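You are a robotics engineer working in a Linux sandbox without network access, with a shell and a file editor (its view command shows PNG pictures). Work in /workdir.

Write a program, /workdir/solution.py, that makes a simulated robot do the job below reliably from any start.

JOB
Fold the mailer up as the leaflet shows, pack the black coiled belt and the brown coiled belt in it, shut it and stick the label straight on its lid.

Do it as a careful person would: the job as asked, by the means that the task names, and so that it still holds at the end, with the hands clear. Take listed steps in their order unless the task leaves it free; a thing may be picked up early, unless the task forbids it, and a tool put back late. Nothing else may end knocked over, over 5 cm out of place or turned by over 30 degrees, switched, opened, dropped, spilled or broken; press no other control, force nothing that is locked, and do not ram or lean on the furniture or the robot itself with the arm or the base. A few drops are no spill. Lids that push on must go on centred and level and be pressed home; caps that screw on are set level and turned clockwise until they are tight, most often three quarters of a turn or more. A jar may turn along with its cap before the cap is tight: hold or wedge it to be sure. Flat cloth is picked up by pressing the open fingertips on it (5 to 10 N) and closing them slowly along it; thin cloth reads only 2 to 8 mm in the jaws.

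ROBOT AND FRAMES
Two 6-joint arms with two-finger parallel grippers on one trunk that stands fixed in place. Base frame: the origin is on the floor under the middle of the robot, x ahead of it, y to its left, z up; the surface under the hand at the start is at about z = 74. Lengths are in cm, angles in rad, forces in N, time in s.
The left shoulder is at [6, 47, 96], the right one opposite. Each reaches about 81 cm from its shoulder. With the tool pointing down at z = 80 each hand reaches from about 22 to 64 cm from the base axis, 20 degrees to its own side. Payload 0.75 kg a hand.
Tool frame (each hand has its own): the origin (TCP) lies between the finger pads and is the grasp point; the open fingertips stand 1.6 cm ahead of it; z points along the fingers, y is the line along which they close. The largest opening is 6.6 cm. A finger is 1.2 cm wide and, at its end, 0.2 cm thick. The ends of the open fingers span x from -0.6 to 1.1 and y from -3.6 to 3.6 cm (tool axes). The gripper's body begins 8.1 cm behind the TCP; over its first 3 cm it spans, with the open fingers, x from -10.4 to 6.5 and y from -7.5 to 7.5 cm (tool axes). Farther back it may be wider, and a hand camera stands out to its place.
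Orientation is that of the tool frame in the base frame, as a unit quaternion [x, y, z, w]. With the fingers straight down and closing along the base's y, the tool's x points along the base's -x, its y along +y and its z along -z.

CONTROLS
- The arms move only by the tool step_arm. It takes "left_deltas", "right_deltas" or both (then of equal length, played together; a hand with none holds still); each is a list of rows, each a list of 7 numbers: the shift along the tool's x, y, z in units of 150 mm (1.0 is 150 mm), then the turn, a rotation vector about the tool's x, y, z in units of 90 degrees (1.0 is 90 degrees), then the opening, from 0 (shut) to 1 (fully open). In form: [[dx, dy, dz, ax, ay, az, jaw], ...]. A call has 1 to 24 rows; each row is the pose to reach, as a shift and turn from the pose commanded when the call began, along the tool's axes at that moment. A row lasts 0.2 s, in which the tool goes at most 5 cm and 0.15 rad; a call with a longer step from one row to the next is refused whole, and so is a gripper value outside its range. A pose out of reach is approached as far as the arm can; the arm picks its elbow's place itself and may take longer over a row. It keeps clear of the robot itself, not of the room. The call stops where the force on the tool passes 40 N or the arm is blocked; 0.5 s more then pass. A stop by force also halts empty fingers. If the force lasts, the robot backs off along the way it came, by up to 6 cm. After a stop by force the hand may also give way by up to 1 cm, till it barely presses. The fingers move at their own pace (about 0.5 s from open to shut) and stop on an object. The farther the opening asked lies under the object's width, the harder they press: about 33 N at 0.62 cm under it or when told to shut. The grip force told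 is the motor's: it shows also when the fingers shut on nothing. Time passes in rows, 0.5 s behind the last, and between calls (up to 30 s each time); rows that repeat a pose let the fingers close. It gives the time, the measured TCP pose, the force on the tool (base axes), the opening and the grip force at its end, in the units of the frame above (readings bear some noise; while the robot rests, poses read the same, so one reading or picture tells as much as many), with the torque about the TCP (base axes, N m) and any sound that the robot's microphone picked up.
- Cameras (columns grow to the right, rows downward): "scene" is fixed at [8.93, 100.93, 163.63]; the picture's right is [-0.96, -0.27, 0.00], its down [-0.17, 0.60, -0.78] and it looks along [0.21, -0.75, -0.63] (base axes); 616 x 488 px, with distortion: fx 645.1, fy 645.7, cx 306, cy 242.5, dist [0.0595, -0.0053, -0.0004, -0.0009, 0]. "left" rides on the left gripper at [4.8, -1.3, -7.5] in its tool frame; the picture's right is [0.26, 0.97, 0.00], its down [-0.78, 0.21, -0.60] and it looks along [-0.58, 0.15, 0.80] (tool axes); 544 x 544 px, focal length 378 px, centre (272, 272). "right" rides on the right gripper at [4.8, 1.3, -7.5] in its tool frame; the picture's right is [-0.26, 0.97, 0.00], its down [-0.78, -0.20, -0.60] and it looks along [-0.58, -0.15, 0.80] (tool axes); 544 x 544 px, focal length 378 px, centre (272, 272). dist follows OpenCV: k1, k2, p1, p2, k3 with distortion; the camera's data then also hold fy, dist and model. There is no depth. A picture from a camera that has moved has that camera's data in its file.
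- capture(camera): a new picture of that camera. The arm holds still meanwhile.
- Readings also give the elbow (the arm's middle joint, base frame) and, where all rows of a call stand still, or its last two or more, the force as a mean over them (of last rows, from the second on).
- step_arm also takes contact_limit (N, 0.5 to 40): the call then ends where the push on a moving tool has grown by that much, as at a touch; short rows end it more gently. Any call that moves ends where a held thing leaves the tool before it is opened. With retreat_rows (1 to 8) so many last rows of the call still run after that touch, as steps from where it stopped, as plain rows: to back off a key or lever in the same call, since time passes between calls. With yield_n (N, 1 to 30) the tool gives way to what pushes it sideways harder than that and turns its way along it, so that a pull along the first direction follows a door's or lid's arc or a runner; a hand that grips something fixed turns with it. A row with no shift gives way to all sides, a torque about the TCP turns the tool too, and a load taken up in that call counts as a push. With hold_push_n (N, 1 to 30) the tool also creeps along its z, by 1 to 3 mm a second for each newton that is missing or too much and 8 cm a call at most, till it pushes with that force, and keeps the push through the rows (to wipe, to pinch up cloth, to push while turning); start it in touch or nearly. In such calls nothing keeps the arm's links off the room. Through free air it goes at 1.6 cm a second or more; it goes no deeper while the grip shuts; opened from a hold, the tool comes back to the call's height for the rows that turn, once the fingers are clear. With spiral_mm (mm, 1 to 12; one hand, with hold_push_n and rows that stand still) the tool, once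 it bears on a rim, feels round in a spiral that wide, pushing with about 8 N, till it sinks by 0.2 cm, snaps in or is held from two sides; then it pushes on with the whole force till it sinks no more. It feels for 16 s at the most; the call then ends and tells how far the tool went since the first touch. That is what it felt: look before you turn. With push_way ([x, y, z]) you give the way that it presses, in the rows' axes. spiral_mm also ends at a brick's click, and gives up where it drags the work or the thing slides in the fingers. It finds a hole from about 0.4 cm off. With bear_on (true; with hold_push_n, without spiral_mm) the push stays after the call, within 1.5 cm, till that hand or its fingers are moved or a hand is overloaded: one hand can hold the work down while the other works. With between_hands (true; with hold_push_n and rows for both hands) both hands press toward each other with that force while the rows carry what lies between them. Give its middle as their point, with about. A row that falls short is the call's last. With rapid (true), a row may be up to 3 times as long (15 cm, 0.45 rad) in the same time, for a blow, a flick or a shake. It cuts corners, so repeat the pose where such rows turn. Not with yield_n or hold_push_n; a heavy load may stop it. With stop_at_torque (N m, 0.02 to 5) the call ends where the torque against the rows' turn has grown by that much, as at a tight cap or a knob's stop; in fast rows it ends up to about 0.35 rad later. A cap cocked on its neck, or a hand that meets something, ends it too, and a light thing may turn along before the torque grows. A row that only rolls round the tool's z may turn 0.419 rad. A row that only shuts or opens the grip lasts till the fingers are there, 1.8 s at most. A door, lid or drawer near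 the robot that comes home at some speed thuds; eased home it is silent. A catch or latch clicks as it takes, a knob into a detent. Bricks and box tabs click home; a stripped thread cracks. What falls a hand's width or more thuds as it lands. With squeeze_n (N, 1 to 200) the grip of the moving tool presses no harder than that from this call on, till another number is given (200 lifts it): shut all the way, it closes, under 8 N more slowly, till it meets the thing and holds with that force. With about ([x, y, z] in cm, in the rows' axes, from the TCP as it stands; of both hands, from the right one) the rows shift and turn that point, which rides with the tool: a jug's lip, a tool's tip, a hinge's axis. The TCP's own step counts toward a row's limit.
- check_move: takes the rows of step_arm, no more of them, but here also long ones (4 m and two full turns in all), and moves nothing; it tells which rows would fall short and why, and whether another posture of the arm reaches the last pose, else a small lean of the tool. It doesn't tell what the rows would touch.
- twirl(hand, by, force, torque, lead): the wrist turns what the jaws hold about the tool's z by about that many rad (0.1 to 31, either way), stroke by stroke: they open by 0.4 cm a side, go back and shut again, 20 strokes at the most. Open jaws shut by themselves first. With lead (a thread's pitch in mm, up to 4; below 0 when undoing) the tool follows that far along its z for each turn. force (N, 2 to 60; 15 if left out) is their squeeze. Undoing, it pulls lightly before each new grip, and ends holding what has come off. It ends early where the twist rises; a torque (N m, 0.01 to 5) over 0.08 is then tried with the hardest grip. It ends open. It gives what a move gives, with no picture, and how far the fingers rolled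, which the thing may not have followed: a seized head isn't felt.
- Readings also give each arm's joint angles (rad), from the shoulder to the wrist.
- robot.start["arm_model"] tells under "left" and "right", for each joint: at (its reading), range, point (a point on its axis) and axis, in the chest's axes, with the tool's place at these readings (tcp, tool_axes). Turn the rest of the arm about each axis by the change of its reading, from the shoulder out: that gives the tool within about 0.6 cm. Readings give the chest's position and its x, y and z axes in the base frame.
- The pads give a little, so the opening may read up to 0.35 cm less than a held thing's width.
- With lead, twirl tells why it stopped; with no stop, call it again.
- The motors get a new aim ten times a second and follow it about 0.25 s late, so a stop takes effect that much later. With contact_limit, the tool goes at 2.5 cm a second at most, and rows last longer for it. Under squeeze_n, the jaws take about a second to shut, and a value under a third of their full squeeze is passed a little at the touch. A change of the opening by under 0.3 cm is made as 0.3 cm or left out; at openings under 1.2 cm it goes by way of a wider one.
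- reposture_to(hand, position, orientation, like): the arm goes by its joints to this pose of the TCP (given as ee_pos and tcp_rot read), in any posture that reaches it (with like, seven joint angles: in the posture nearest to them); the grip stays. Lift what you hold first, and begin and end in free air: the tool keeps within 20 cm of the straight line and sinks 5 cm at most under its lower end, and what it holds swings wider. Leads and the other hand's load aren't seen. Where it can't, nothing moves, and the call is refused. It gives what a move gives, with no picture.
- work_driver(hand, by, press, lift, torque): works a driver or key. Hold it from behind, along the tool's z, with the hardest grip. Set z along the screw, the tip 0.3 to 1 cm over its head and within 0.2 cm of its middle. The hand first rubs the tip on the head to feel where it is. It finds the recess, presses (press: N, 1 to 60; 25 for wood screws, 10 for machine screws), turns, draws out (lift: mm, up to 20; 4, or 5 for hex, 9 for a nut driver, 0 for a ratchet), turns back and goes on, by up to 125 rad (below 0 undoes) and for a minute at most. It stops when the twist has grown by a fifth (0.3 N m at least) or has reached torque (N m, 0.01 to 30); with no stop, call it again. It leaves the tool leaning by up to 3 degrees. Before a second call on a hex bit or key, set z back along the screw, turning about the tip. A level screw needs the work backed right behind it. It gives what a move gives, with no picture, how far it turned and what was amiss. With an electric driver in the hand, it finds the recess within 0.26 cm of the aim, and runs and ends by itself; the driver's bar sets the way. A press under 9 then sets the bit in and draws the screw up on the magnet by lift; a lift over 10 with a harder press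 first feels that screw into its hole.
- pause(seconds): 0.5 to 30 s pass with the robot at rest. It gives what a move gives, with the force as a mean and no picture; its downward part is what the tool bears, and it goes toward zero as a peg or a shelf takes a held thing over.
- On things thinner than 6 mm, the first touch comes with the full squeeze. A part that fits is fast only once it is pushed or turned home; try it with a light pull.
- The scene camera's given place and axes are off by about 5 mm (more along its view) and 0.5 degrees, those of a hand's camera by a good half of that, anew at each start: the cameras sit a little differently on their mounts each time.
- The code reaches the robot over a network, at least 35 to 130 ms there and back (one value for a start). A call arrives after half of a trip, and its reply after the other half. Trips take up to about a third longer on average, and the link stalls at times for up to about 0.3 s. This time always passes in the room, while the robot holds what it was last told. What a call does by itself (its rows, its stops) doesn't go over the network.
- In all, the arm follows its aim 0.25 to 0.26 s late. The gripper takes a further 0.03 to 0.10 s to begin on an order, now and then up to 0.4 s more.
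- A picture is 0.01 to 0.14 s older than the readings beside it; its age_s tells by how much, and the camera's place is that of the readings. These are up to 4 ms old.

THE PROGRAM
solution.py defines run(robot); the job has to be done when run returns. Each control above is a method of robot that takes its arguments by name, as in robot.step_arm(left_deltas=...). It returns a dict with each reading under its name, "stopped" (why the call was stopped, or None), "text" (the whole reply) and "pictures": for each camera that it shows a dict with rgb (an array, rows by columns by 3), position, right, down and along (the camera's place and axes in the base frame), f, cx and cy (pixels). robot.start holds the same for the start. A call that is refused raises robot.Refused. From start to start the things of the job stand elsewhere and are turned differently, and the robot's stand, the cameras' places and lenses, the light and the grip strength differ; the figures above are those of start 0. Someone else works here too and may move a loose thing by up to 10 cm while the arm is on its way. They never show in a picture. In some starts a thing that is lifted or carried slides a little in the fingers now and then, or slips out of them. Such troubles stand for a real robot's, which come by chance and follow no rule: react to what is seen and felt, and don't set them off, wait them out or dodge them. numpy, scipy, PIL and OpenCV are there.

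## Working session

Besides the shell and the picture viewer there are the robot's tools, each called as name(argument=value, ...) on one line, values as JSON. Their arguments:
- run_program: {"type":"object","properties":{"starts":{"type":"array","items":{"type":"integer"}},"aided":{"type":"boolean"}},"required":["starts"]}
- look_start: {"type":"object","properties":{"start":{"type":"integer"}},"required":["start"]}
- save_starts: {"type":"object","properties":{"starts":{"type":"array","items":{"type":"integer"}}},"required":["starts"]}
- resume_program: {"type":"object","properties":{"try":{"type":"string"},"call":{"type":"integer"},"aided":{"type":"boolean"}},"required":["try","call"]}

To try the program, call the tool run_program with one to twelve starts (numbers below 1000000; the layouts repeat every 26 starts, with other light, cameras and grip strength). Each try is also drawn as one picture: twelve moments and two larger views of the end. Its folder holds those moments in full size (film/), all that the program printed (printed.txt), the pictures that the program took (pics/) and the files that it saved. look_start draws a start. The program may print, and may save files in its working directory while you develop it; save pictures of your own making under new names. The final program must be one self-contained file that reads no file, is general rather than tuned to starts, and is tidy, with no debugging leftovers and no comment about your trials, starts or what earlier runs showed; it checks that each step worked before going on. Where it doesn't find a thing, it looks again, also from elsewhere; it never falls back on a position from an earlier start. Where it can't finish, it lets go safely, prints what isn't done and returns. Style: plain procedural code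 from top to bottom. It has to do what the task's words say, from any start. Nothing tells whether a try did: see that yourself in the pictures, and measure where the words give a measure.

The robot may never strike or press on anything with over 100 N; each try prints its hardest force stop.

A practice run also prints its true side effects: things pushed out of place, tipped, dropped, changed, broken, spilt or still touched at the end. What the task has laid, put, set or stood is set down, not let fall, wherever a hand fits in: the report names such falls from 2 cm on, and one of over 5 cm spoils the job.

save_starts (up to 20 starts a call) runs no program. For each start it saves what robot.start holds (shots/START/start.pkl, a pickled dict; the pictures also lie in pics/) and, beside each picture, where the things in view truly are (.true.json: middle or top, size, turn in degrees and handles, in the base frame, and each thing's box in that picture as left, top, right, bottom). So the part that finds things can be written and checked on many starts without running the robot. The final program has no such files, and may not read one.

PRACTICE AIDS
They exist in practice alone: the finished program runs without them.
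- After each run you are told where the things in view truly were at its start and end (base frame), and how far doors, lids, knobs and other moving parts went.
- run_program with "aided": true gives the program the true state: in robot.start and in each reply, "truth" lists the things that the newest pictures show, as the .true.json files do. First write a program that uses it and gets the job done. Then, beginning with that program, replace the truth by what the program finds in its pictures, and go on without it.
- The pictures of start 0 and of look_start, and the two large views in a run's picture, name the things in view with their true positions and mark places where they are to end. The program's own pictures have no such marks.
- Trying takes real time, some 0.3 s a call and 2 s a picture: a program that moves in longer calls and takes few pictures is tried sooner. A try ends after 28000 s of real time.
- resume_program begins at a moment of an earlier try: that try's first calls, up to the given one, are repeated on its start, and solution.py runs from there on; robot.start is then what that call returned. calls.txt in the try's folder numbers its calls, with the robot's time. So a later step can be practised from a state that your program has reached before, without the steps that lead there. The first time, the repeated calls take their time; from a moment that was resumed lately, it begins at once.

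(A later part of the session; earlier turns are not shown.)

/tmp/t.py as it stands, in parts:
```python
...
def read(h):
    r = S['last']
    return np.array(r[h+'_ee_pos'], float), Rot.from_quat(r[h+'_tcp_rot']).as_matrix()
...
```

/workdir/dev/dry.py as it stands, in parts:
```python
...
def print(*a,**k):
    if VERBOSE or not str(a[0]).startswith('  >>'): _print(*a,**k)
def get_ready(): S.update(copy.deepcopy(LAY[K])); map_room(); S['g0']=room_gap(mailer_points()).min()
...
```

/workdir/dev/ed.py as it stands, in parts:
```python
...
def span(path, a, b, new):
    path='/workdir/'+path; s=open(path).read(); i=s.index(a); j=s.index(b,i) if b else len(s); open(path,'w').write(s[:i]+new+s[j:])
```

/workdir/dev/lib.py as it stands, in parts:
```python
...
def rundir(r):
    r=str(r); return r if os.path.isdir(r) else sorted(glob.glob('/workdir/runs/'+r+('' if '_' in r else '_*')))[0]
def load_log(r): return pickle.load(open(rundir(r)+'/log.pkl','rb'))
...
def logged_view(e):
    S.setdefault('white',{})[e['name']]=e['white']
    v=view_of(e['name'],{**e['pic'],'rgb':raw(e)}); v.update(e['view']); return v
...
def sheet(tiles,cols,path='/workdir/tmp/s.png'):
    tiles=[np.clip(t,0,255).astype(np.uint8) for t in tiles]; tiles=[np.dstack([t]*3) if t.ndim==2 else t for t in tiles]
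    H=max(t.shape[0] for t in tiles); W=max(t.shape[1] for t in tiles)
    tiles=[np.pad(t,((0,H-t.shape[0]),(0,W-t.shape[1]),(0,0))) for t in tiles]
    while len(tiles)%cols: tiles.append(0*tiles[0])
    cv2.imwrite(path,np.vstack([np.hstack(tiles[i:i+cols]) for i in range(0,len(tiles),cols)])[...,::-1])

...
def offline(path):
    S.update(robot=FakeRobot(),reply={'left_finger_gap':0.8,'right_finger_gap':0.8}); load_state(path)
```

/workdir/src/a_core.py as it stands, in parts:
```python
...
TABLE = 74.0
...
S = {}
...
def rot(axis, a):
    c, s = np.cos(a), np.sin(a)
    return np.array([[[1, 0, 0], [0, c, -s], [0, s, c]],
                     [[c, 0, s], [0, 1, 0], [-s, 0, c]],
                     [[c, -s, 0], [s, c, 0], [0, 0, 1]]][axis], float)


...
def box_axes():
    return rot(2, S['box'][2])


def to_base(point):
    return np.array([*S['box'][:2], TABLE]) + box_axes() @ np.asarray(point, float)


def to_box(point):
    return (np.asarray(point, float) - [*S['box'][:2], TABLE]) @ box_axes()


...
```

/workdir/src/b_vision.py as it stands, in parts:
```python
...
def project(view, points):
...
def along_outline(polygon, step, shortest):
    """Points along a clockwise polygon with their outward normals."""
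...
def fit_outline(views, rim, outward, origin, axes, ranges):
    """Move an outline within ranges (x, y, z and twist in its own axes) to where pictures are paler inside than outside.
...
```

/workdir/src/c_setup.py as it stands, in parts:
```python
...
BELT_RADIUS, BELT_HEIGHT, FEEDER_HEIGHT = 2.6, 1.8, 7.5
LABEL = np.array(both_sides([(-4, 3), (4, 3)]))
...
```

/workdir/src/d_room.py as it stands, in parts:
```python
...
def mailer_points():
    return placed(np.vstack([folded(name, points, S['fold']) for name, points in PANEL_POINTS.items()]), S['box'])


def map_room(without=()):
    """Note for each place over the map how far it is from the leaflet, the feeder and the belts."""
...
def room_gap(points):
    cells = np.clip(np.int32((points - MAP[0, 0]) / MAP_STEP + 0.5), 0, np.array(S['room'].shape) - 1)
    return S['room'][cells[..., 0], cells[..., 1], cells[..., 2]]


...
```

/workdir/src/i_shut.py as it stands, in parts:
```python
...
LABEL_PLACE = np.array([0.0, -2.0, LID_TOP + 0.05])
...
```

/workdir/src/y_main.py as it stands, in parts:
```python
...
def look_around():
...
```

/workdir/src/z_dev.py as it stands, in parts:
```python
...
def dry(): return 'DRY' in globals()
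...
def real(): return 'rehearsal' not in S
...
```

```bash
cd /workdir && cat src/i_shut.py src/y_main.py src/z_dev.py; cat dev/full.py dev/x2.py dev/dry.py
```

```text
# ---------------------------------------------------------------- the lid

LID_TOP = 6.25


def crease_lid(h):
    """Push the lid most of the way down, so that it stays half shut."""
    def pushing(fold, force=3):
        push = np.interp(fold['lid'], [0, 30], [0, force]) * axes(h, 'lid', fold)[:, 2]
        return at(h, spot(h, 'lid', [19.2, 1, -0.5], fold), pitched(X, np.interp(fold['lid'], [0, 60], [12, 0]), 1, 18),
                  push=push)
    start = {'lid': angle(h, 'lid') - 9}
    travel(h, raised(pushing(start, 0), 5))
    move(**{h: pushing(start, 0)})
    expect(h, start)
    bend(h, [{'lid': 35}, {'lid': 72 + 3 * S['effort']}], pushing, step=1)
    peek('creased', h)
    wait(4)
    bend(h, [{'lid': 24}], lambda fold: pushing(fold, 0))
    lift_off(h, 4)
    expect(h, {'lid': 36})


def tuck_in(h):
    """Set the fingers astride the lid's end, bend the tuck flap between them and steer it in behind the front wall."""
    def on_lid(fold, lean, jaw, push):
        return at(h, spot(h, 'lid', [18.0, 1, -0.05], fold), pitched(X, lean, 1, 18), jaw, 1, push)

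    def astride(fold):
        way = spot(h, 'lid', [18.0, 1, -0.05], fold) - spot(h, 'tuck', [23.8, 1, -0.05], fold)
        return on_lid(fold, -np.degrees(np.arctan2(way[2], way[0])), np.linalg.norm(way) / GAP,
                      np.interp(fold['tuck'], [75, 115], [0, 3]) * X)

    def pressing(fold):
        return on_lid(fold, np.interp(fold['lid'], [70, 80], [-30, 0]), np.interp(fold['lid'], [70, 80], [0.6, 0.8]), -5 * Z)
    travel(h, drawn_back(astride(bent(h, {})), 4))
    move(step=0.8, **{h: astride(bent(h, {}))})
    peek('astride', h)
    bend(h, [{'lid': 49, 'tuck': angle(h, 'tuck') + 8}], astride, step=0.5)
    peek('pressed', h)
    bend(h, [{'lid': 51, 'tuck': 116 + 3 * S['effort']}], astride, step=0.5)
    peek('bent', h)
    bend(h, [{'lid': 70, 'tuck': 112}], astride, step=0.5)
    peek('in', h)
    bend(h, [{'lid': 88, 'tuck': 90}], pressing, step=0.8)
    peek('down', h)
    lift_off(h, 4)
    expect(h, {'left wing': 90, 'right wing': 90})


def press_lid(h):
    hold(h, [-3.3, 2, LID_TOP], leaning(10, 30, 0), 15 + 4 * S['effort'])
    expect(h, {'lid': 90})
    lift_off(h)


def hold_for_lid(h):
    hold(h, [0, 8.1, LID_TOP], leaning(-10, 41, 90), 20)


def shut_mailer(h):
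    do(h, hold_for_lid, crease_lid, lambda: angle(h, 'lid') > 27)
    do(h, hold_for_lid, tuck_in, lambda: angle(h, 'lid') > 68 and angle(h, 'lid') + angle(h, 'tuck') > 172)
    release(OTHER[h])
    press_lid(h)
    observe(h)


# ---------------------------------------------------------------- the label

LABEL_PLACE = np.array([0.0, -2.0, LID_TOP + 0.05])


def fit_label(views, middle, axes, ranges):
    """The shift and twist, within ranges, at which pictures show the label; None if they do not."""
    rim, outward = along_outline(LABEL, 0.5, 1)
    offset, shows = fit_outline(views, rim * [1, 1, 0], outward, middle, axes, ranges)
    note('label', offset * [1, 1, 1, 57.3], shows)
    return offset if shows > 0.35 else None


def sight_label(h):
    """Find the label on its feeder afresh from nearby, else anywhere."""
    middle, axes = np.array([*S['label'][:2], TABLE + FEEDER_HEIGHT]), rot(2, S['label'][2])
    offset = fit_label([watch(h, middle, np.array([-0.1, 0, 1]), 24)], middle, axes, (2.4, 2.4, 0, 0.2))
    if offset is None:
        found = find_label(overview(S['effort']))
        S['label'] = S['label'] if found is None else found
        raise Trouble('the label is not where it was')
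    S['label'] = S['label'] + [*(axes @ offset[:3])[:2], offset[3]]


def peeling_way(pitch, side):
    """Poses that run the lower finger under the label's free end, lift it, pinch it and peel the label up."""
    u = rot(2, S['label'][2])[:, 0]
    R, end = pitched(-u, pitch, 1, side), np.array([*S['label'][:2], TABLE + FEEDER_HEIGHT]) - 4 * u
    under, wide = end + 1.4 * (sin(pitch) * u - cos(pitch) * Z) - 0.6 * Z, (1.4 * cos(pitch) + 1.7) / sin(pitch) / GAP
    held = end + (2.35 - 1.1 * sin(pitch)) * u + 0.8 * cos(pitch) * Z
    way = [(under - 3 * R[:, 2], wide), (under, wide), (under + 1.5 * Z + 0.1 * u, wide), (held, 0.3), (held, 0.0),
           (held + 7 * ((1 - sin(pitch)) * u + cos(pitch) * Z), 0.0)]
    return [Pose(point - R @ tip_in_tool(jaw, 1), R, jaw) for point, jaw in way]


def peeling_lean():
    """How far the hand best leans back and to one side as it takes the label."""
    def cost(lean):
        way = peeling_way(*lean)
        return (strain('right', *stacked(way)).max() + cramp(hand_gap(hand_points(way[0])).min(), 1.2)
                + ((lean[0] - 52) / 25) ** 2 + ((lean[1] - 5) / 40) ** 2)
    return min(((pitch, side) for pitch in range(36, 57, 4) for side in range(-35, 36, 5)), key=cost)


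def peel_label(h):
    """Take the label so that it stands straight out of the fingers."""
    sight_label(h)
    map_room()
    S['peeled'] = peeling_lean()
    note('lean', S['peeled'])
    first, *way, last = peeling_way(*S['peeled'])
    travel(h, first)
    move(step=0.5, rest=2, **{h: way})
    S[h]['holds'] = 'label'
    peek('pinched', h)
    move(step=0.5, **{h: last})
    move(step=1, **{h: raised(last, 4)})


def put_back_label(h):
    *_, held, last = peeling_way(*S['peeled'])
    travel(h, last)
    move(step=0.5, **{h: held})
    let_go(h, 0.3)


def sight_held_label(h):
    """Look at the mailer and at the label that the other hand holds over it; returns the label's offset."""
    middle = LABEL_PLACE + [0.45, 0, 4.35]
    views = [watch(h, to_base(middle), box_axes() @ way, 24) for way in ([0.3, 0.75, 0.6], [0.35, 0.35, 0.87])]
    track(views)
    offset = fit_label(views, to_base(middle), box_axes() @ rot(1, np.radians(35)), (2, 2, 1.2, 0.5))
    if offset is None:
        S[OTHER[h]]['holds'] = None
        raise Trouble('the label is not in the fingers')
    return offset


def lay_label(h):
    """Set the label's far end on the lid and lower the rest; the other hand holds it while the fingers slip out."""
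    R, far = pitched(-X, 60, -1, -(S.get('peeled') or peeling_lean())[1]), mirror(h) @ LABEL_PLACE + 4.1 * X
    along = across = twist = 0

    def laying(a, up=0, jaw=0, back=0):
        slope = rot(1, np.radians(a))
        untwist = slope @ rot(2, -twist) @ slope.T
        point = far - 4 * slope[:, 0] - untwist @ slope @ [2.8 + along, across, 0]
        return at(h, point + up * Z - back * X, untwist @ R, jaw, -1)
    travel(h, laying(30, 2.5))
    if 'rehearsal' not in S:
        along, across, _, twist = sight_held_label(OTHER[h]) * [1, SIDE[h], 1, SIDE[h]]
    move(step=0.4, **{h: [laying(30, 2.5), laying(30, -0.1), laying(20), laying(12), laying(6)]})
    hold(OTHER[h], LABEL_PLACE + 2.5 * X, leaning(10, 38, 0), 10)
    move(rest=1, **{h: laying(6, 0, 0.25)})
    S[h]['holds'], S['laid'] = None, True
    move(step=0.4, **{h: [laying(6, 0, 0.25, 1.5), laying(6, 0.8, 0.25, 3.5), laying(6, 3, 0.25, 4.5)]})
    release(OTHER[h])
    park(h)


def press_label(h):
    for x in (3, 0, -3):
        point = mirror(h) @ LABEL_PLACE + x * X
        level = touch_down(h, point, leaning(0, 0), 0.55)
        move(rest=3, **{h: at(h, [*point[:2], level], leaning(0, 0), 0.55, push=-10 * Z)})
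        lift_off(h)


def stick_label():
    if not S['laid']:
        if S['right']['holds'] != 'label':
            observe('right')
            peel_label('right')
        lay_label('right')
    press_label('left')
    offset = fit_label(observe('left'), to_base(LABEL_PLACE - 0.15 * Z), box_axes(), (2, 2, 0, 0.3))
    if offset is None or abs(offset[3]) > 0.15:
        raise Trouble('the label does not lie straight on the lid')
    S['stuck'] = True


# ---------------------------------------------------------------- the job

TO_PACK = ('black', 'brown')


def clear_hands():
    """Let go of the mailer and of a belt, and draw both hands back."""
    for h in HANDS:
        for _ in range(3):
            try:
                release(h)
                move(step=1.5, options=dict(squeeze_n=200), **{h: drawn_back(S[h]['goal'], 5)})
                park(h)
                break
            except (Trouble, S['robot'].Refused) as trouble:
                print(f'Backing off: {trouble}')


def recover():
    """After a mishap, draw back and look at the mailer afresh from both sides."""
    clear_hands()
    for h in HANDS[::-1]:
        if 'room' in S and not S[h]['holds']:
            try:
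                observe(h)
                park(h)
            except (Trouble, S['robot'].Refused) as trouble:
                print(f'Looking again: {trouble}')
                clear_hands()


def ensure(what, done, step, *args):
    """Try a step, harder each time, until it is seen to be done."""
    for S['effort'] in range(4):
        if done():
            return
        try:
            step(*args)
        except (Trouble, S['robot'].Refused) as trouble:
            print(f'Trying to {what}: {trouble}')
            recover()
    if not done():
        raise Trouble('could not ' + what)


def look_around():
    move(step=4, left=park_pose('left'), right=park_pose('right'))
    start = [view_of(name, pic) for name, pic in S['robot'].start['pictures'].items()]
    S['box'] = find_blank(overview(S['effort']) if S['effort'] else start)
    if S['box'] is None:
        raise Trouble('the flat mailer is not seen')
    if not survey(calibrate() + overview(S['effort'])):
        raise Trouble('the label or a belt is not seen')
    map_room()


def get_ready():
    ensure('find the things', lambda: 'room' in S, look_around)
    busy = busy_area()
    for colour in sorted(TO_PACK, key=lambda colour: -busy.query(S['belts'][colour])[0]):
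        place = parking_place(colour, busy)
        ensure(f'put the {colour} belt aside', lambda: np.linalg.norm(S['belts'][colour] - place) < 1
               or busy.query(S['belts'][colour])[0] > 4.2, move_belt, colour, place)
    observe('left')


def lock_side(h):
    ensure(f'lock the {h} wall', lambda: h in S['locked'] and side_stands(h), build_side, h)


def fold_first_corner():
    ensure('raise the back wall', lambda: S['fold']['back'] > 35, raise_back_wall)
    ensure('stand the front wall up', lambda: S['fold']['front'] > 81 - 2 * S['effort'], stand_front_wall, 'left')
    ensure('stand the back wall up', lambda: S['fold']['back'] > 75, stand_back_wall, 'left')
    lock_side('left')


def fold_the_rest():
    lock_side('right')
    for h in HANDS[::-1]:
        ensure(f'fold the {h} wing', lambda: angle(h, 'tuck') > 52 and angle(h, 'wing') > 86, fold_lid_flaps, h)


def fold_mailer():
    fold_first_corner()
    fold_the_rest()


def make_room_to_finish():
    take_over('right')
    make_room((release, 'right'), (lower_into_mailer, 'left', 3.1), (lower_into_mailer, 'left', -3.1),
              (shut_mailer, 'left'), (lay_label, 'right'), (press_label, 'left'))
    release('right')
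    park('right')
    observe('left')
    S['placed'] = True


def pack_belts():
    ensure('make room for packing', lambda: 'placed' in S, make_room_to_finish)
    for colour in TO_PACK:
        ensure(f'pack the {colour} belt', lambda: colour in S['inside'], pack_belt, colour)


def shut_lid():
    ensure('shut the lid', lambda: S['fold']['lid'] > 86 and S['fold']['tuck'] > 75, shut_mailer, 'left')


def label_lid():
    ensure('stick the label on', lambda: S['stuck'], stick_label)


def run(robot):
    begin(robot)
    steps = [('finding the things', get_ready), ('folding the mailer', fold_mailer), ('packing the belts', pack_belts),
             ('shutting the lid', shut_lid), ('sticking the label on', label_lid)]
    try:
        while steps:
            steps[0][1]()
            steps.pop(0)
    except (Trouble, robot.Refused) as trouble:
        print(f'Giving up: {trouble}.  Not done: {", ".join(what for what, _ in steps)}.')
        if S['right']['holds'] == 'label':
            put_back_label('right')
    clear_hands()




# ================================================================ development hooks
import pickle, sys, copy
np.set_printoptions(precision=2, suppress=True, linewidth=160)
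LOG, MOVES, WARNED = [], [], {}
NAMES = {'front': 'front wall', 'back': 'back wall', 'lid': 'lid', 'tuck': 'tuck flap'}
for _h in HANDS:
    NAMES.update({_h + ' ' + a: _h + ' ' + b for a, b in (('front ear', 'front ear'), ('back ear', 'back ear'), ('wing', 'lid wing'), ('outer', 'outer wall'), ('top', 'wall top'), ('inner', 'inner wall'))})
def dry(): return 'DRY' in globals()
_PLAIN = {'do', 'fold_first_corner', 'fold_the_rest', 'lock_side', 'note', 'peek', 'watch', 'track', 'make_room', 'place_cost', 'best_place', 'rehearse', 'move', 'send', 'go_on', 'look', 'tag', 'warn', 'run', '<module>', 'ensure', '<lambda>', '<listcomp>', '<dictcomp>', 'capture', 'step_arm', 'pause', 'check_path', 'bend', 'check_fold', 'observe', '_note', 'main'}
def tag(n=2):
    f = sys._getframe(1); names = []
    while f:
        if f.f_globals is globals() and f.f_code.co_name not in _PLAIN and not f.f_code.co_name.startswith('_'): names.append(f.f_code.co_name)
        f = f.f_back
    return '/'.join(names[:n][::-1])
def warn(kind, who, level=0, *rest):
    key = (kind, who[:1], tag(3).replace('fold_mailer/', ''))
    if key not in WARNED or level < WARNED[key][0]: WARNED[key] = (level, *rest)
class Spy:
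    def __init__(s, robot): s.r = robot; s.start = robot.start; s.Refused = robot.Refused; s.n = 0; s.last = None
    def _note(s, reply):
        s.n += 1; s.last = reply
        if reply.get('truth'): S['truth'] = reply['truth']
        for k in reply if 'time_s' in reply and not dry() else ():
            if k not in s.start and not any(w in k for w in ('mean force', 'joints allow', 'truth', 'stops so far')):
                print('  **', tag(), 't=%.0f' % reply['time_s'], k[:32], ':', str(reply[k])[:70])
        return reply
    def capture(s, **k): return s._note(s.r.capture(**k))
    def step_arm(s, **k): return s._note(s.r.step_arm(**k))
    def pause(s, **k): return s._note(s.r.pause(**k))
_begin, _look, _send = begin, look, send
def begin(robot): _begin(Spy(robot))
def look(name):
    view = _look(name); reply = S['robot'].last
    if not dry():
        LOG.append(dict(name=name, jpg=cv2.imencode('.jpg', reply['pictures'][name]['rgb'], [cv2.IMWRITE_JPEG_QUALITY, 96, cv2.IMWRITE_JPEG_SAMPLING_FACTOR, cv2.IMWRITE_JPEG_SAMPLING_FACTOR_444])[1], pic={k: v for k, v in reply['pictures'][name].items() if k != 'rgb'},
                    view={k: v for k, v in view.items() if k not in ('rgb', 'grey', 'warm', 'other hand')}, fold=dict(S['fold']), white=S['white'][name], call=S['robot'].n,
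                    truth=reply.get('truth'), box=np.array(S.get('box', [0, 0, 0])), tag=tag(3), t=S['reply']['time_s'], hands={h: (*true_pose(h), gap(h) / GAP) for h in HANDS}))
    return view
def send(paths, options):
    if dry() and 'check_path' in globals():
        for h, path in paths.items(): check_path(h, path)
    out = _send(paths, options); reply = S['reply']
    MOVES.append({h: dict(sent=S[h]['sent'], read=read_pose(h), F=reply[h+'_contact_force'], gap=gap(h), goal=tuple(S[h]['goal']), true=true_pose(h), stopped=out[0], tag=tag(3), t=reply['time_s'], moved=h in paths, box=np.array(S.get('box', [0, 0, 0])), call=S['robot'].n) for h in HANDS})
    return out
def T():
    return {t['name']: t for t in S.get('truth') or S['robot'].start.get('truth') or []}
def now(name):
    return T().get('mailer ' + NAMES[name], {}).get('now', np.nan)
def true_box():
    m = T()['mailer']; return np.array([*m['centre'][:2], np.radians(m['yaw'] + 90)])
def short(n): return ''.join(w[0] for w in n.split()) if ' ' in n else n
def force(h):
    return mirror(h) @ box_axes().T @ np.array(S['reply'][h + '_contact_force'])
def save_state(name):
    d = {k: ({a: ('Pose', tuple(b)) if isinstance(b, Pose) else b for a, b in v.items()} if k in HANDS else v) for k, v in S.items() if k not in ('robot', 'reply', 'room')}
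    d['calls'] = S['robot'].n
    pickle.dump(d, open(name + '.pkl', 'wb'))
def load_state(path):
    S.update(pickle.load(open(path, 'rb')))
    S['robot'].n = S.pop('calls')
    for h in HANDS:
        S[h] = {a: Pose(*b[1]) if isinstance(b, tuple) and isinstance(b[0], str) else b for a, b in S[h].items()}
        S[h]['goal'] = Pose(*S[h]['goal'])
    for k, v in dict(inside={}, laid=False, stuck=False).items(): S.setdefault(k, v)
    if 'leaflet' in S: map_room()
def resume(robot, path):
    spy = Spy(robot); spy.start = {**spy.start, **robot.pause(seconds=0.5)}; _begin(spy); load_state(path)
def dump():
    if not dry(): pickle.dump(LOG, open('log.pkl', 'wb')); pickle.dump(MOVES, open('moves.pkl', 'wb'))
def real(): return 'rehearsal' not in S
def note(*a):
    if real() and (not dry() or a[0] == 'drag'): print('  >>' if dry() else '   ', tag(), *[round(float(x), 2) if isinstance(x, (float, np.floating)) else x for x in a])
def truth_of(entries):
    seen = {}
    for e in entries:
        for t in e['truth'] or []:
            if t['name'] != 'coiled belt': seen[t['name']] = t
    fold = {n: seen['mailer ' + k]['now'] for n, k in NAMES.items() if 'mailer ' + k in seen}
    m = seen.get('mailer')
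    return fold, m and np.array([*m['centre'][:2], np.radians(m['yaw'] + 90)]), m and m['tilt'], seen
def fold_text(f): return ' '.join('%s=%.0f' % (short(n), a) for n, a in f.items() if abs(a) > 0.9)
def peek(what, h):
    if real() and not dry() and AIDED():
        look(h); f, b, tilt, _ = truth_of(LOG[-1:]); g = S[h]['goal']
        print('    peek', what, fold_text({n: a for n, a in f.items() if n.split()[-1] in PEEK and n.split()[0] != OTHER[h]}), 'F', force(h), 'gap', gap(h), 'off', mirror(h) @ (to_box(true_pose(h)[0]) - to_box(g.p)))
PEEK = ['lid', 'tuck', 'front', 'back', 'outer', 'top', 'inner', 'ear']
def AIDED(): return bool(S.get('truth') or S['robot'].start.get('truth'))
_track, _measure_belt, _calibrate, _best_place = track, measure_belt, calibrate, best_place
def calibrate():
    views = _calibrate()
    if AIDED(): S['gauge'] = S['box'] - truth_of(LOG)[1]
    return views
def track(views):
    if dry(): return True
    before, old = dict(S['fold']), S['box']
    for e in LOG[-len(views):]: e['group'] = S['robot'].n; e['locked'] = set(S['locked'])
    ok = _track(views)
    text = '' if S['agreement'] > 0.25 else ' AGREE %.2f' % S['agreement']
    if AIDED():
        f, b, tilt, _ = truth_of(LOG[-len(views):])
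        if b is not None:
            b = b + S['gauge']; b[2] = old[2] + wrap(b[2] - old[2]); d = (S['box'] - b) * [1, 1, 57.3]
            if max(abs(d) / [0.4, 0.4, 1.5]) > 1: text += ' BOXERR %s' % np.round(d, 1)
        text += ''.join(' ERR:%s=%.0f/%.0f' % (short(n), S['fold'][n], a) for n, a in f.items() if abs(S['fold'][n] - a) > 9)
        if tilt: text += ' tilt %s' % tilt
    d = (S['box'] - old) * [1, 1, 57.3]
    print('%s t=%.0f #%d %s|' % (tag(), S['reply']['time_s'], S['robot'].n, 'moved %s ' % np.round(d, 1) if max(abs(d) / [0.5, 0.5, 1.8]) > 1 else ''), ' '.join('%s=%.0f' % (short(n), a) for n, a in S['fold'].items() if abs(a - before[n]) > 4), text)
    if 'peeled' in S and AIDED() and 'label' in truth_of(LOG[-2:])[3]:
        t = truth_of(LOG[-2:])[3]['label']; print('    label', to_box(np.array(t['centre']) + [*S['gauge'][:2], 0]), round(t['yaw'] + 90 - np.degrees(S['box'][2])), t['tilt'], t['foot_top_z'])
    save_state('s%d' % S['robot'].n)
    return ok
def measure_belt(view, place):
    if dry(): return place
    LOG[-1]['belt'] = place
    return _measure_belt(view, place)
def best_place(steps, later=()):
    c, new = _best_place(steps, later)
    if real() and later and (new is not S['box'] or c > 0.5): print('  >>', steps[-1][0].__name__, *[s[1:] for s in steps[-1:]], np.round(new * [1, 1, 57.3], 1) if new is not S['box'] else 'stay', round(c, 2))
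    return c, new
_out = open('out.txt', 'w') if __name__ != '__main__' else None
def print(*a, **k):
    import builtins; builtins.print(*a, **k, file=_out, flush=True)
_run = run
def run(robot):
    try: _run(robot)
    except Trouble as e: print('TROUBLE', e)
    finally: dump()


def run(robot):
    try:
        resume(robot, '/workdir/runs/074_start2/s530.pkl'); park('left'); PEEK[:] = ['lid', 'tuck']
        shut_mailer('left'); stick_label()
        for h in HANDS: park(h)
        look('scene')
    except Trouble as e: print('TROUBLE', e)
    finally: dump(); import builtins; builtins.print(open('out.txt').read())
"""dry run of the whole job on an ideal robot: python3 dev/dry.py LAYOUT... [-v]"""
exec(open('/workdir/dev/lib.py').read())
DRY=True; LAY=pickle.load(open('/workdir/tmp/layouts.pkl','rb')); VERBOSE='-v' in sys.argv
class Fake:
    class Refused(Exception): pass
    def __init__(s,k):
        s.r=pickle.load(open('/workdir/shots/%d/start.pkl'%k,'rb')); s.pose={h:park_pose(h)[:2] for h in HANDS}; s.start=s.reply(); s.calls=0
    def reply(s):
        for h in HANDS: s.r[h+'_ee_pos']=list(s.pose[h][0]); s.r[h+'_tcp_rot']=list(Rotation.from_matrix(s.pose[h][1]).as_quat())
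        s.r['stopped']=None; return dict(s.r)
    def step_arm(s,**k):
        s.calls+=1
        for h in HANDS:
            rows=k.get(h+'_deltas')
            if rows:
                p,R=s.pose[h]; a=np.array(rows); b=np.vstack([np.zeros(7),a]); Q=Rotation.from_rotvec(b[:,3:6]*np.pi/2)
                if np.linalg.norm(np.diff(b[:,:3],axis=0),axis=1).max()*15>5 or (Q[:-1].inv()*Q[1:]).magnitude().max()>0.15: warn('REFUSED',h)
                s.pose[h]=(p+R@a[-1,:3]*15,R@Q[-1].as_matrix()); s.r[h+'_finger_gap']=5.1 if abs(a[-1,6]-0.65)<1e-6 else a[-1,6]*6.59; n=len(a)
        s.r['time_s']+=0.2*n+0.6; return {**s.reply(), **({'heard':'click'} if 'press_side' in tag(5) else {})}
    def pause(s,seconds): s.r['time_s']+=seconds; return s.reply()
def command_for(h,pose): return pose.p,pose.R
def look(name): S['pics']=S.get('pics',0)+1; return None
def find_belts(views): return dict(S['belts'])
def check_path(h,path):
    t=tag(9); pts=np.array([hand_points(p) for p in path[::-1][::2]]); P=np.array([p.p for p in path]); R=np.array([p.R for p in path])
    sl=slack(h,P,R)
    if sl.min()<0.02: i=sl.argmin(); warn('SLACK',h,round(sl.min(),2),P[i],inverse(h,P[i],R[i]))
    g=hand_gap(pts)
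    if g.min()<0.7 and not ('label' in t and 'travel' not in t): warn('ROOM',h,round(g.min(),1),pts[np.unravel_index(g.argmin(),g.shape)])
    g=cKDTree(hand_points(S[OTHER[h]]['goal'])).query(pts,distance_upper_bound=3)[0]
    if g.min()<0.9: warn('HANDS',h,round(g.min(),1))
    if 'travel' in t:
        g=cKDTree(mailer_points()).query(pts,distance_upper_bound=3)[0]
        if g.min()<0.6: i=np.unravel_index(g.argmin(),g.shape); warn('BOX',h,round(g.min(),1),'row',len(path)-2*i[0],'of',len(path),to_box(pts[i]))
    g=room_gap(mailer_points())
    if g.min()<min(0.3,S['g0']-0.3) and 'carry' in t: warn('CARD','',round(g.min(),1),mailer_points()[g.argmin()])
_print=print
def print(*a,**k):
    if VERBOSE or not str(a[0]).startswith('  >>'): _print(*a,**k)
def get_ready(): S.update(copy.deepcopy(LAY[K])); map_room(); S['g0']=room_gap(mailer_points()).min()
_move_belt=move_belt
def move_belt(colour,busy):
    a=S['belts'][colour]; _move_belt(colour,busy); print('  >> belt',a,S['belts'][colour])
for K in [int(a) for a in sys.argv[1:] if a.isdigit()]:
    WARNED.clear(); r=Fake(K); t0=time.time(); _print('== layout',K)
    try: run(r)
    except Trouble as e: _print('TROUBLE',e)
    worst={}
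    for (kind,who,t),v in WARNED.items():
        key=(kind,who,t if VERBOSE else '')
        if key not in worst or v[0]<worst[key][1][0]: worst[key]=(t,v,worst.get(key,(0,0,0))[2]+1)
        else: worst[key]=(*worst[key][:2],worst[key][2]+1)
    for (kind,who,_),(t,v,n) in worst.items(): _print('  !!',kind,who,t,*[np.round(x,1) if isinstance(x,np.ndarray) else x for x in v])
    if VERBOSE: _print('calls',r.calls,'pics',S.get('pics'),'time',round(r.r['time_s']),'cpu',round(time.time()-t0))
```

```bash
cd /workdir && cat dev/lib.py dev/tr.py dev/trall.py dev/trstat.py dev/alldry.sh dev/mv.py dev/pics.py dev/ed.py; cat tmp/r2.log; ls runs | tail -15
```

```text
"""shared helpers for offline work"""
import pickle,sys,glob,json,numpy as np,cv2,os,time
for _f in sorted(glob.glob('/workdir/src/[a-y]_*.py'))+['/workdir/src/z_dev.py']: exec(compile(open(_f).read(),_f,'exec'),globals())
def rundir(r):
    r=str(r); return r if os.path.isdir(r) else sorted(glob.glob('/workdir/runs/'+r+('' if '_' in r else '_*')))[0]
def load_log(r): return pickle.load(open(rundir(r)+'/log.pkl','rb'))
def raw(e): return cv2.imdecode(e['jpg'],1)
def logged_view(e):
    S.setdefault('white',{})[e['name']]=e['white']
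    v=view_of(e['name'],{**e['pic'],'rgb':raw(e)}); v.update(e['view']); return v
def layout_truth(k):
    out=[]
    for f in glob.glob(f'/workdir/shots/{k%26}/pics/*.true.json'):
        for t in json.load(open(f))['things']:
            if not any(o['name']==t['name'] and o.get('centre')==t.get('centre') for o in out): out.append(t)
    return out
def sheet(tiles,cols,path='/workdir/tmp/s.png'):
    tiles=[np.clip(t,0,255).astype(np.uint8) for t in tiles]; tiles=[np.dstack([t]*3) if t.ndim==2 else t for t in tiles]
    H=max(t.shape[0] for t in tiles); W=max(t.shape[1] for t in tiles)
    tiles=[np.pad(t,((0,H-t.shape[0]),(0,W-t.shape[1]),(0,0))) for t in tiles]
    while len(tiles)%cols: tiles.append(0*tiles[0])
    cv2.imwrite(path,np.vstack([np.hstack(tiles[i:i+cols]) for i in range(0,len(tiles),cols)])[...,::-1])

class FakeRobot:
    n=0; start={}
    class Refused(Exception): pass
def offline(path):
    S.update(robot=FakeRobot(),reply={'left_finger_gap':0.8,'right_finger_gap':0.8}); load_state(path)
exec(open('/workdir/dev/lib.py').read())
import builtins; print=builtins.print
cv2.setNumThreads(1)
def load_group(name):
    G=pickle.load(open('/workdir/tmp/groups/%s.pkl'%name,'rb')); V=[]
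    for e in G['es']:
        v=logged_view(e); p,R,j=e['hands'][OTHER[e['name']]]; v['other hand']=Pose(p,R,j); V.append(v)
    S['locked']=G['locked']; e=G['es'][0]; G['exp']=np.r_[e['box'],[e['fold'][n] for n in CREASES],np.zeros(2*len(V))]
    G['true']=np.r_[e['box'] if G['box'] is None else G['box'],[G['fold'].get(n,np.nan) for n in CREASES],np.zeros(2*len(V))]
    return G,V
def overlay(v,state,i,scale=1.0,img=None):
    im=cv2.resize(np.clip(v['rgb']*1.3 if img is None else img,0,255).astype(np.uint8),None,fx=scale,fy=scale); fr=panel_frames(state[None])
    w=edge_weights(v,fr)[0]; px,_=edge_pixels(v,fr,state[None,19+2*i:21+2*i])
    for s in (0,1):
        for (u,vv),ww in zip(px[0,s],w[s]):
            if ww>0.1 and abs(u)<2000 and abs(vv)<2000: cv2.circle(im,(int((u+.5)*scale*16-8),int((vv+.5)*scale*16-8)),14,(0,255,0) if s else (0,120,255),-1,cv2.LINE_AA,4)
    return im
def run_group(name):
    G,V=load_group(name); t=time.time()
    for v in V: read_card(v)
    st=fit_mailer(V,G['exp']); sc=agreement(V,st)*100; return dict(name=name,state=st,score=sc,true=G['true'],exp=G['exp'],time=time.time()-t,tag=G['es'][0]['tag'],tilt=G['tilt'])
def line(r,thr=6):
    d=r['state']-r['true']
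    return '%s %s sc %.0f box %s sh %s %s'%(r['name'],r['tag'][-22:],r['score'],np.round(d[:3]*[1,1,57.3],1),np.round(r['state'][19:]).astype(int),' '.join('%s %.0f/%.0f/%.0f'%(short(n),r['state'][3+k],r['true'][3+k],r['exp'][3+k]) for k,n in enumerate(CREASES) if abs(d[3+k])>thr))
exec(open('/workdir/dev/tr.py').read())
from multiprocessing import Pool
names=sorted(os.path.basename(f)[:-4] for p in sys.argv[2:] or [''] for f in glob.glob('/workdir/tmp/groups/%s*.pkl'%p))
with Pool(2) as p: R=p.map(run_group,names,4)
pickle.dump(R,open('/workdir/tmp/%s.pkl'%sys.argv[1],'wb'))
exec(open('/workdir/dev/tr.py').read())
R=pickle.load(open('/workdir/tmp/%s.pkl'%sys.argv[1],'rb')); thr=float(sys.argv[2]) if len(sys.argv)>2 else 12
D=np.array([r['state']-r['true'] for r in R]); D[:,2]*=57.3
print(len(R),'time',np.mean([r['time'] for r in R]),'box mean',D[:,:3].mean(0),'rms',np.sqrt((D[:,:3]**2).mean(0)),'p95',np.percentile(abs(D[:,:3]),95,0),'shift',np.std(np.array([r['state'][19:23] for r in R])))
for k,n in enumerate(CREASES):
    d=D[:,3+k]; d=d[~np.isnan(d)]; print('%s n%d %.1f/%.1f >8:%d'%(short(n),len(d),np.median(d),np.percentile(abs(d),90),(abs(d)>8).sum()),end='\n' if k%6==5 else ' | ')
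print()
bad=[r for r,d in zip(R,D) if np.nanmax(abs(d[3:19]))>thr or abs(d[:2]).max()>0.8 or abs(d[2])>3]
print(len(bad))
for r in bad[:int(sys.argv[3]) if len(sys.argv)>3 else 30]: print(line(r,thr))
#!/bin/bash
cd /workdir; export OMP_NUM_THREADS=1 OPENBLAS_NUM_THREADS=1; mkdir -p tmp/dry
L=${@:-$(seq 0 25)}
printf '%s\n' $L | xargs -P 2 -I{} sh -c 'python3 dev/dry.py {} -v > tmp/dry/{}.txt 2>&1'
python3 dev/drysum.py $L
"""python3 dev/mv.py RUN CALL0 CALL1 [hand]: the logged moves"""
exec(open('/workdir/dev/lib.py').read())
M=pickle.load(open(rundir(sys.argv[1])+'/moves.pkl','rb')); a,b=int(sys.argv[2]),int(sys.argv[3]); np.set_printoptions(precision=1)
for m in M:
    for h in sys.argv[4:] or HANDS:
        e=m[h]
        if a<=e['call']<=b and (e['moved'] or sys.argv[4:]):
            S['box']=e['box']; g=Pose(*e['goal']); p,R=e['true']; B=mirror(h)@box_axes().T
            tp=lambda p,R,j: mirror(h)@to_box(p+R@tip_in_tool(j,0))
            print('#%d'%e['call'],h[0],e['tag'].split('/')[-1][:14],'goal',tp(g.p,g.R,g.jaw),'off',tp(p,R,g.jaw)-tp(g.p,g.R,g.jaw),'push',(B@g.push).round(),'F',(B@np.array(e['F'])).round(),'gap %.1f'%e['gap'],'STOP' if e['stopped'] else '')
"""python3 dev/pics.py RUN CALL... : logged pictures at or before these calls"""
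exec(open('/workdir/dev/lib.py').read())
L=load_log(sys.argv[1]); tiles=[]
for c in sys.argv[2:]:
    e=[e for e in L if e['call']<=int(c)][-1]; im=raw(e).copy(); im=np.uint8(255*(im/255.)**0.8)
    cv2.putText(im,'%d %s'%(e['call'],e['tag'][-30:]),(4,16),0,0.5,(255,255,0),1); tiles.append(cv2.resize(im,(420,420),interpolation=cv2.INTER_AREA))
sheet(tiles,min(3,len(tiles)))
def sub(path, old, new):
    path='/workdir/'+path; s=open(path).read(); assert s.count(old)==1, (path, old[:60], s.count(old)); open(path,'w').write(s.replace(old,new))
def span(path, a, b, new):
    path='/workdir/'+path; s=open(path).read(); i=s.index(a); j=s.index(b,i) if b else len(s); open(path,'w').write(s[:i]+new+s[j:])
079_start113
079_start116
079_start121
079_start126
079_start129
080_start106
080_start111
080_start114
080_start117
080_start119
080_start122
080_start123
080_start125
080_start127
080_start129
```

```bash
cd /workdir && python3 - <<'E'
exec(open('dev/ed.py').read())
span('dev/dry.py','def get_ready():','for K in [int', '''def look_around(): S.update(copy.deepcopy(LAY[K])); map_room(); S['g0']=room_gap(mailer_points()).min()
_move_belt=move_belt
def move_belt(colour,place):
    a=S['belts'][colour]; _move_belt(colour,place); print('  >> belt',a,S['belts'][colour])
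def find_buckle(view,place): return None
def fit_label(views,middle,axes,ranges): return np.zeros(4)
_lower=lower_into_mailer
def belts_inside(view): return dict(S['dry inside'])
_pack_belt=pack_belt
def pack_belt(colour): S['packing']=colour; _pack_belt(colour)
def lower_into_mailer(h,y):
    _lower(h,y)
    if real(): S.setdefault('dry inside',{})[S['packing']]=y
''')
E
export OMP_NUM_THREADS=1 OPENBLAS_NUM_THREADS=1; python3 -c "
import pickle; L=pickle.load(open('/workdir/tmp/layouts.pkl','rb')); print(L[0].keys())"; time python3 dev/dry.py 0 -v; cat dev/drysum.py
```

```text
dict_keys(['box', 'edge', 'belts', 'label', 'leaflet'])
== layout 0
  >> belt [59.  10.9] [55. 32.]
  >> pick_up_back_wall ('left',) [35.7  2.7  8.1] 0.05
  >> raise_back_wall/drag drag ([-3, 18], np.float64(0.1)) ([3, 18], np.float64(0.1))
  >> crease_back_wall ('left',) [ 39.7   1.7 -12. ] 0.06
  >> overfold_back_wall ('left',) [49.7  0.7 12.1] 0.07
  >> stand_back_wall/drag drag ([-3, 18], np.float64(0.1)) ([0, 18], np.float64(0.1))
  >> fold_ears ('right',) [37.7 10.7  8.1] 0.04
  >> press_label ('left',) [40.7 10.7 16.1] 0.0
  !! HANDS r build_side/roll_side_wall 0.5
calls 401 pics 71 time 1160 cpu 89
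import sys
for k in sys.argv[1:]:
    W={}; other=[]
    for l in open(f'/workdir/tmp/dry/{k}.txt'):
        w=l.split()
        if l.startswith('  !!'):
            kind=w[1]; who=w[2] if w[2] in 'lr' else ''; r=w[3:] if who else w[2:]
            lv=float(r[1]); 
            if (kind,who) not in W or lv<W[kind,who][1]: W[kind,who]=(r[0],lv,W.get((kind,who),(0,0,0))[2]+1)
            else: W[kind,who]=(*W[kind,who][:2],W[kind,who][2]+1)
        elif not l.startswith(('  >>','==','calls')): other.append(l.strip()[:80])
    print(k,'; '.join('%s%s %s %.2f x%d'%(a[:2],b,t[-32:],lv,n) for (a,b),(t,lv,n) in W.items() if not (a=='HANDS' and 'roll_side' in t and lv>0.3)),*other[-2:])
real	1m29.677s
user	0m55.027s
sys	0m3.786s
```

```bash
cd /workdir && export OMP_NUM_THREADS=1 OPENBLAS_NUM_THREADS=1; cat > tmp/l1.py <<'E'
exec(open('/workdir/dev/lib.py').read())
import builtins; print=builtins.print
L=load_log('080_start117')
for e in L[-24:]:
    print(e['call'],e['name'],e['tag'],[t['name'] for t in e['truth'] or [] if 'label' in t['name'] or 'belt' in t['name']])
print([t for t in L[-1]['truth'] if 'label' in t['name']])
E
python3 tmp/l1.py; ls runs/080_start117; ls tmp/r2.pkl
```

```text
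460 left pack_belt/pick_up_belt/sight_belt ['coiled belt', 'coiled belt', 'label', 'coiled belt']
462 left pack_belts/pack_belt/pick_up_belt ['coiled belt', 'coiled belt', 'label', 'coiled belt']
474 left pack_belts/pack_belt ['coiled belt', 'coiled belt', 'label']
477 left pack_belts/pack_belt ['coiled belt', 'coiled belt', 'label', 'coiled belt']
486 left shut_lid/shut_mailer/crease_lid ['coiled belt', 'coiled belt', 'label']
491 left shut_lid/shut_mailer ['coiled belt', 'coiled belt', 'label']
493 left shut_lid/shut_mailer ['coiled belt', 'coiled belt', 'label']
496 left shut_lid/shut_mailer/tuck_in ['coiled belt', 'coiled belt', 'label']
498 left shut_lid/shut_mailer/tuck_in ['coiled belt', 'coiled belt', 'label']
500 left shut_lid/shut_mailer/tuck_in ['coiled belt', 'coiled belt', 'label']
502 left shut_lid/shut_mailer/tuck_in ['coiled belt', 'coiled belt', 'label']
504 left shut_lid/shut_mailer/tuck_in ['coiled belt', 'coiled belt', 'label']
508 left shut_lid/shut_mailer ['coiled belt', 'coiled belt', 'label']
510 left shut_lid/shut_mailer ['coiled belt', 'coiled belt', 'label']
519 left shut_lid/shut_mailer ['coiled belt', 'coiled belt', 'label']
522 left shut_lid/shut_mailer ['coiled belt', 'coiled belt', 'label']
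525 right stick_label ['coiled belt', 'coiled belt', 'label']
528 right stick_label ['coiled belt', 'coiled belt', 'label']
530 right stick_label/peel_label ['coiled belt', 'coiled belt', 'label', 'label feeder', 'coiled belt']
534 right stick_label/peel_label ['coiled belt', 'coiled belt', 'label', 'label feeder', 'coiled belt']
539 left stick_label/lay_label ['coiled belt', 'coiled belt', 'label']
541 left stick_label/lay_label ['coiled belt', 'coiled belt', 'label']
569 left stick_label ['coiled belt', 'coiled belt', 'label']
571 left stick_label ['coiled belt', 'coiled belt', 'label', 'coiled belt']
[{'name': 'label', 'centre': [41.4, 4.4, 80.0], 'size': [6.0, 8.0, 0.0], 'yaw': -72.0, 'tilt': 3, 'foot_top_z': [79.8, 80.2]}]
calls.txt
film
film.png
log.pkl
moves.pkl
out.txt
pics
printed.txt
s120.pkl
s128.pkl
s147.pkl
s160.pkl
s184.pkl
s199.pkl
s222.pkl
s234.pkl
s258.pkl
s272.pkl
s294.pkl
s308.pkl
s318.pkl
s336.pkl
s360.pkl
s375.pkl
s383.pkl
s395.pkl
s406.pkl
s414.pkl
s426.pkl
s432.pkl
s438.pkl
s456.pkl
s477.pkl
s493.pkl
s510.pkl
s522.pkl
s528.pkl
s541.pkl
s571.pkl
s66.pkl
s89.pkl
solution.pyls: cannot access 'tmp/r2.pkl': No such file or directory
```

```bash
cd /workdir && export OMP_NUM_THREADS=1 OPENBLAS_NUM_THREADS=1; cat > tmp/l1.py <<'E'
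exec(open('/workdir/dev/lib.py').read())
import builtins; print=builtins.print
tiles=[]
def draw(v,middle,axes,off):
    im=np.clip(v['rgb']*1.0,0,255).astype(np.uint8).copy()
    P=(np.c_[LABEL,np.zeros(4)]@rot(2,off[3]).T+off[:3])@axes.T+middle
    for u in project(v,P): cv2.circle(im,(int(u[0]),int(u[1])),3,(255,0,0),-1)
    return cv2.resize(im,(300,300),interpolation=cv2.INTER_AREA)
rim, outward = along_outline(LABEL, 0.5, 1); rim=rim*[1,1,0]
for r in ['080_start117','080_start122','080_start123','080_start125','080_start127']:
    L=load_log(r); d=rundir(r); states=sorted(int(os.path.basename(f)[1:-4]) for f in glob.glob(d+'/s*.pkl'))
    def state(call,after=False):
        offline(d+'/s%d.pkl'%([s for s in states if s>=call][0] if after else [s for s in states if s<=call][-1]))
    lab=lambda e:[t for t in e['truth'] if t['name']=='label'][0]
    e=[e for e in L if e['tag'].endswith('peel_label')][0]; offline(d+'/s%d.pkl'%states[0]); l0=S['label']; v=logged_view(e)
    middle, axes = np.array([*l0[:2], TABLE + FEEDER_HEIGHT]), rot(2, l0[2])
    off,sh=fit_outline([v],rim,outward,middle,axes,(2.4,2.4,0,0.2)); t=lab(e)
    print(r,'feeder',off*[1,1,1,57.3],round(sh,2),'err',l0[:2]+(axes@off[:3])[:2]-t['centre'][:2]-S['gauge'][:2],round(np.degrees(l0[2]+off[3]-S['gauge'][2])-t['yaw'],1),t['centre'][2]); tiles.append(draw(v,middle,axes,off))
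    es=[e for e in L if e['tag'].endswith('lay_label')][-2:]; state(es[-1]['call'],True); V=[logged_view(e) for e in es]
    middle=to_base(LABEL_PLACE+[0.45,0,4.35]); axes=box_axes()@rot(1,np.radians(35))
    off,sh=fit_outline(V,rim,outward,middle,axes,(2,2,1.2,0.5)); t=lab(es[-1])
    print('   held',off*[1,1,1,57.3],round(sh,2),'true',(np.array(t['centre'])+[*S['gauge'][:2],0]-middle)@axes,t['yaw']+90-np.degrees(S['box'][2]-S['gauge'][2]),t['tilt']); tiles+= [draw(v,middle,axes,off) for v in V]
    es=L[-2:]; state(es[-1]['call'],True); V=[logged_view(e) for e in es]
    middle=to_base(LABEL_PLACE-0.15*Z); axes=box_axes()
    off,sh=fit_outline(V,rim,outward,middle,axes,(2,2,0,0.3)); t=lab(es[-1])
    print('   laid',off*[1,1,1,57.3],round(sh,2),'true',(np.array(t['centre'])+[*S['gauge'][:2],0]-middle)@axes,t['yaw']+90-np.degrees(S['box'][2]-S['gauge'][2]),t['tilt']); tiles+= [draw(V[0],middle,axes,off)]
    # no label
    es=[e for e in L if e['tag']=='stick_label'][:2]; V=[logged_view(e) for e in es]; state(es[-1]['call'],True)
    print('   none: lid',fit_outline(V,rim,outward,middle,axes,(2,2,0,0.3))[1].round(2),'held',fit_outline(V,rim,outward,to_base(LABEL_PLACE+[0.45,0,4.35]),box_axes()@rot(1,np.radians(35)),(2,2,1.2,0.5))[1].round(2))
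    es=[e for e in L if e['tag']=='pack_belts/pack_belt' or e['tag'].endswith('make_room_to_finish')]
    for e in es:
        state(e['call'],True); v=logged_view(e)
        print('   inside',e['call'],e['name'],{k:round(float(y),1) for k,y in belts_inside(v).items()},'true',[to_box(t['centre'])[:2].round(1).tolist() for t in e['truth'] if t['name']=='coiled belt' and abs(to_box(t['centre'])[:2]).max()<7])
sheet(tiles,4)
E
python3 tmp/l1.py
```

```text
080_start117 feeder [ 0.18 -0.18  0.    2.44] 0.8 err [-0.22  0.03] 90.4 81.5
   held [-0.33 -0.07  0.25  0.  ] 0.78 true [-0.27  0.01  0.12] 3.552713678800501e-15 36
   laid [-0.25 -0.38  0.   -1.93] 0.96 true [-0.08 -0.5  -0.15] 3.552713678800501e-15 3
   none: lid 0.28 held 0.19
   inside 430 left {} true []
   inside 432 left {} true []
   inside 436 left {} true []
   inside 438 left {} true []
   inside 453 left {'black': 3.0, 'brown': 4.0} true [[1.0, 3.6]]
   inside 456 left {'black': 3.0} true [[1.0, 3.6]]
   inside 474 left {'black': 3.5, 'brown': -1.0} true [[1.2, 4.4], [1.8, -2.6]]
   inside 477 left {'black': 1.8, 'brown': -1.0} true [[1.2, 4.4], [1.8, -2.6]]
080_start122 feeder [ 0.24 -0.06  0.    1.43] 0.83 err [-0.58  0.03] 90.6 81.5
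   held [-0.8  -0.1   0.   -1.79] 0.71 true [-0.79 -0.14 -0.12] 3.552713678800501e-15 35
   laid [-0.85 -0.23  0.   -1.29] 0.85 true [-0.68 -0.58 -0.15] -7.105427357601002e-15 3
   none: lid 0.32 held 0.21
   inside 409 left {} true []
   inside 411 left {} true []
   inside 415 left {} true []
   inside 417 left {} true []
   inside 432 left {'black': 3.0, 'brown': 2.5} true [[0.3, 3.4]]
   inside 435 left {'black': 2.5} true [[0.3, 3.4]]
   inside 451 left {'black': 3.0, 'brown': -1.8} true [[0.5, 4.2], [0.6, -2.6]]
   inside 454 left {'black': 2.0, 'brown': -2.0} true [[0.5, 4.2], [0.6, -2.6]]
080_start123 feeder [ 0.6  -0.03  0.    4.15] 0.82 err [0.09 0.17] 91.1 81.5
   held [-0.42 -0.18 -0.32  0.36] 0.78 true [-0.31 -0.06 -0.4 ] 0.9999999999999982 35
   laid [-0.65 -0.1   0.   -1.07] 0.93 true [-0.53 -0.34 -0.15] -1.7763568394002505e-15 3
   none: lid 0.32 held 0.2
   inside 459 left {} true []
   inside 461 left {} true []
   inside 465 left {} true []
   inside 467 left {} true []
   inside 484 left {'black': 3.0, 'brown': 3.0} true [[0.8, 3.5]]
   inside 487 left {'black': 2.2} true [[0.8, 3.5]]
   inside 540 left {'black': 3.0, 'brown': -2.0} true [[0.7, 3.6], [1.0, -3.1]]
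   inside 543 left {'black': 2.0, 'brown': -2.0} true [[0.7, 3.6], [1.0, -3.1]]
080_start125 feeder [0.48 0.03 0.   3.72] 0.77 err [-0.11  0.17] 89.8 81.5
   held [-0.45  0.12  0.48 -1.43] 0.75 true [-0.44  0.09  0.24] 7.105427357601002e-15 35
   laid [-0.3  -0.42  0.   -2.15] 0.88 true [-0.2  -0.49 -0.15] 7.105427357601002e-15 3
   none: lid 0.24 held 0.15
   inside 630 left {} true []
   inside 632 left {} true []
   inside 636 left {} true []
   inside 638 left {} true []
   inside 653 left {'black': 3.0, 'brown': 0.5} true [[-0.1, 3.1]]
   inside 656 left {'black': 1.8, 'brown': 1.0} true [[-0.1, 3.1]]
   inside 673 left {'black': 3.0, 'brown': -2.5} true [[-0.1, 3.8], [0.5, -3.0]]
   inside 676 left {'black': 1.5, 'brown': -1.2} true [[-0.1, 3.8], [0.5, -3.0]]
080_start127 feeder [ 0.69  0.    0.   -0.57] 0.89 err [-0.06  0.11] 90.6 81.5
   held [-0.05 -0.23  0.27 -1.07] 0.75 true [-0.15 -0.3   0.08] -7.105427357601002e-15 35
   laid [-0.1  -0.3   0.   -2.15] 0.92 true [-0.02 -0.47 -0.15] -1.000000000000007 3
   none: lid 0.3 held 0.19
   inside 377 left {} true []
   inside 379 left {} true []
   inside 383 left {} true []
   inside 385 left {} true []
   inside 402 left {'black': 3.0, 'brown': 2.5} true [[1.0, 3.1]]
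   inside 405 left {'black': 2.5, 'brown': 2.0} true [[1.0, 3.1]]
   inside 420 left {'black': 3.2, 'brown': -2.5} true [[1.1, 3.5], [1.0, -3.1]]
   inside 423 left {'black': 1.2, 'brown': 0.0} true [[1.1, 3.5], [1.0, -3.1]]
```

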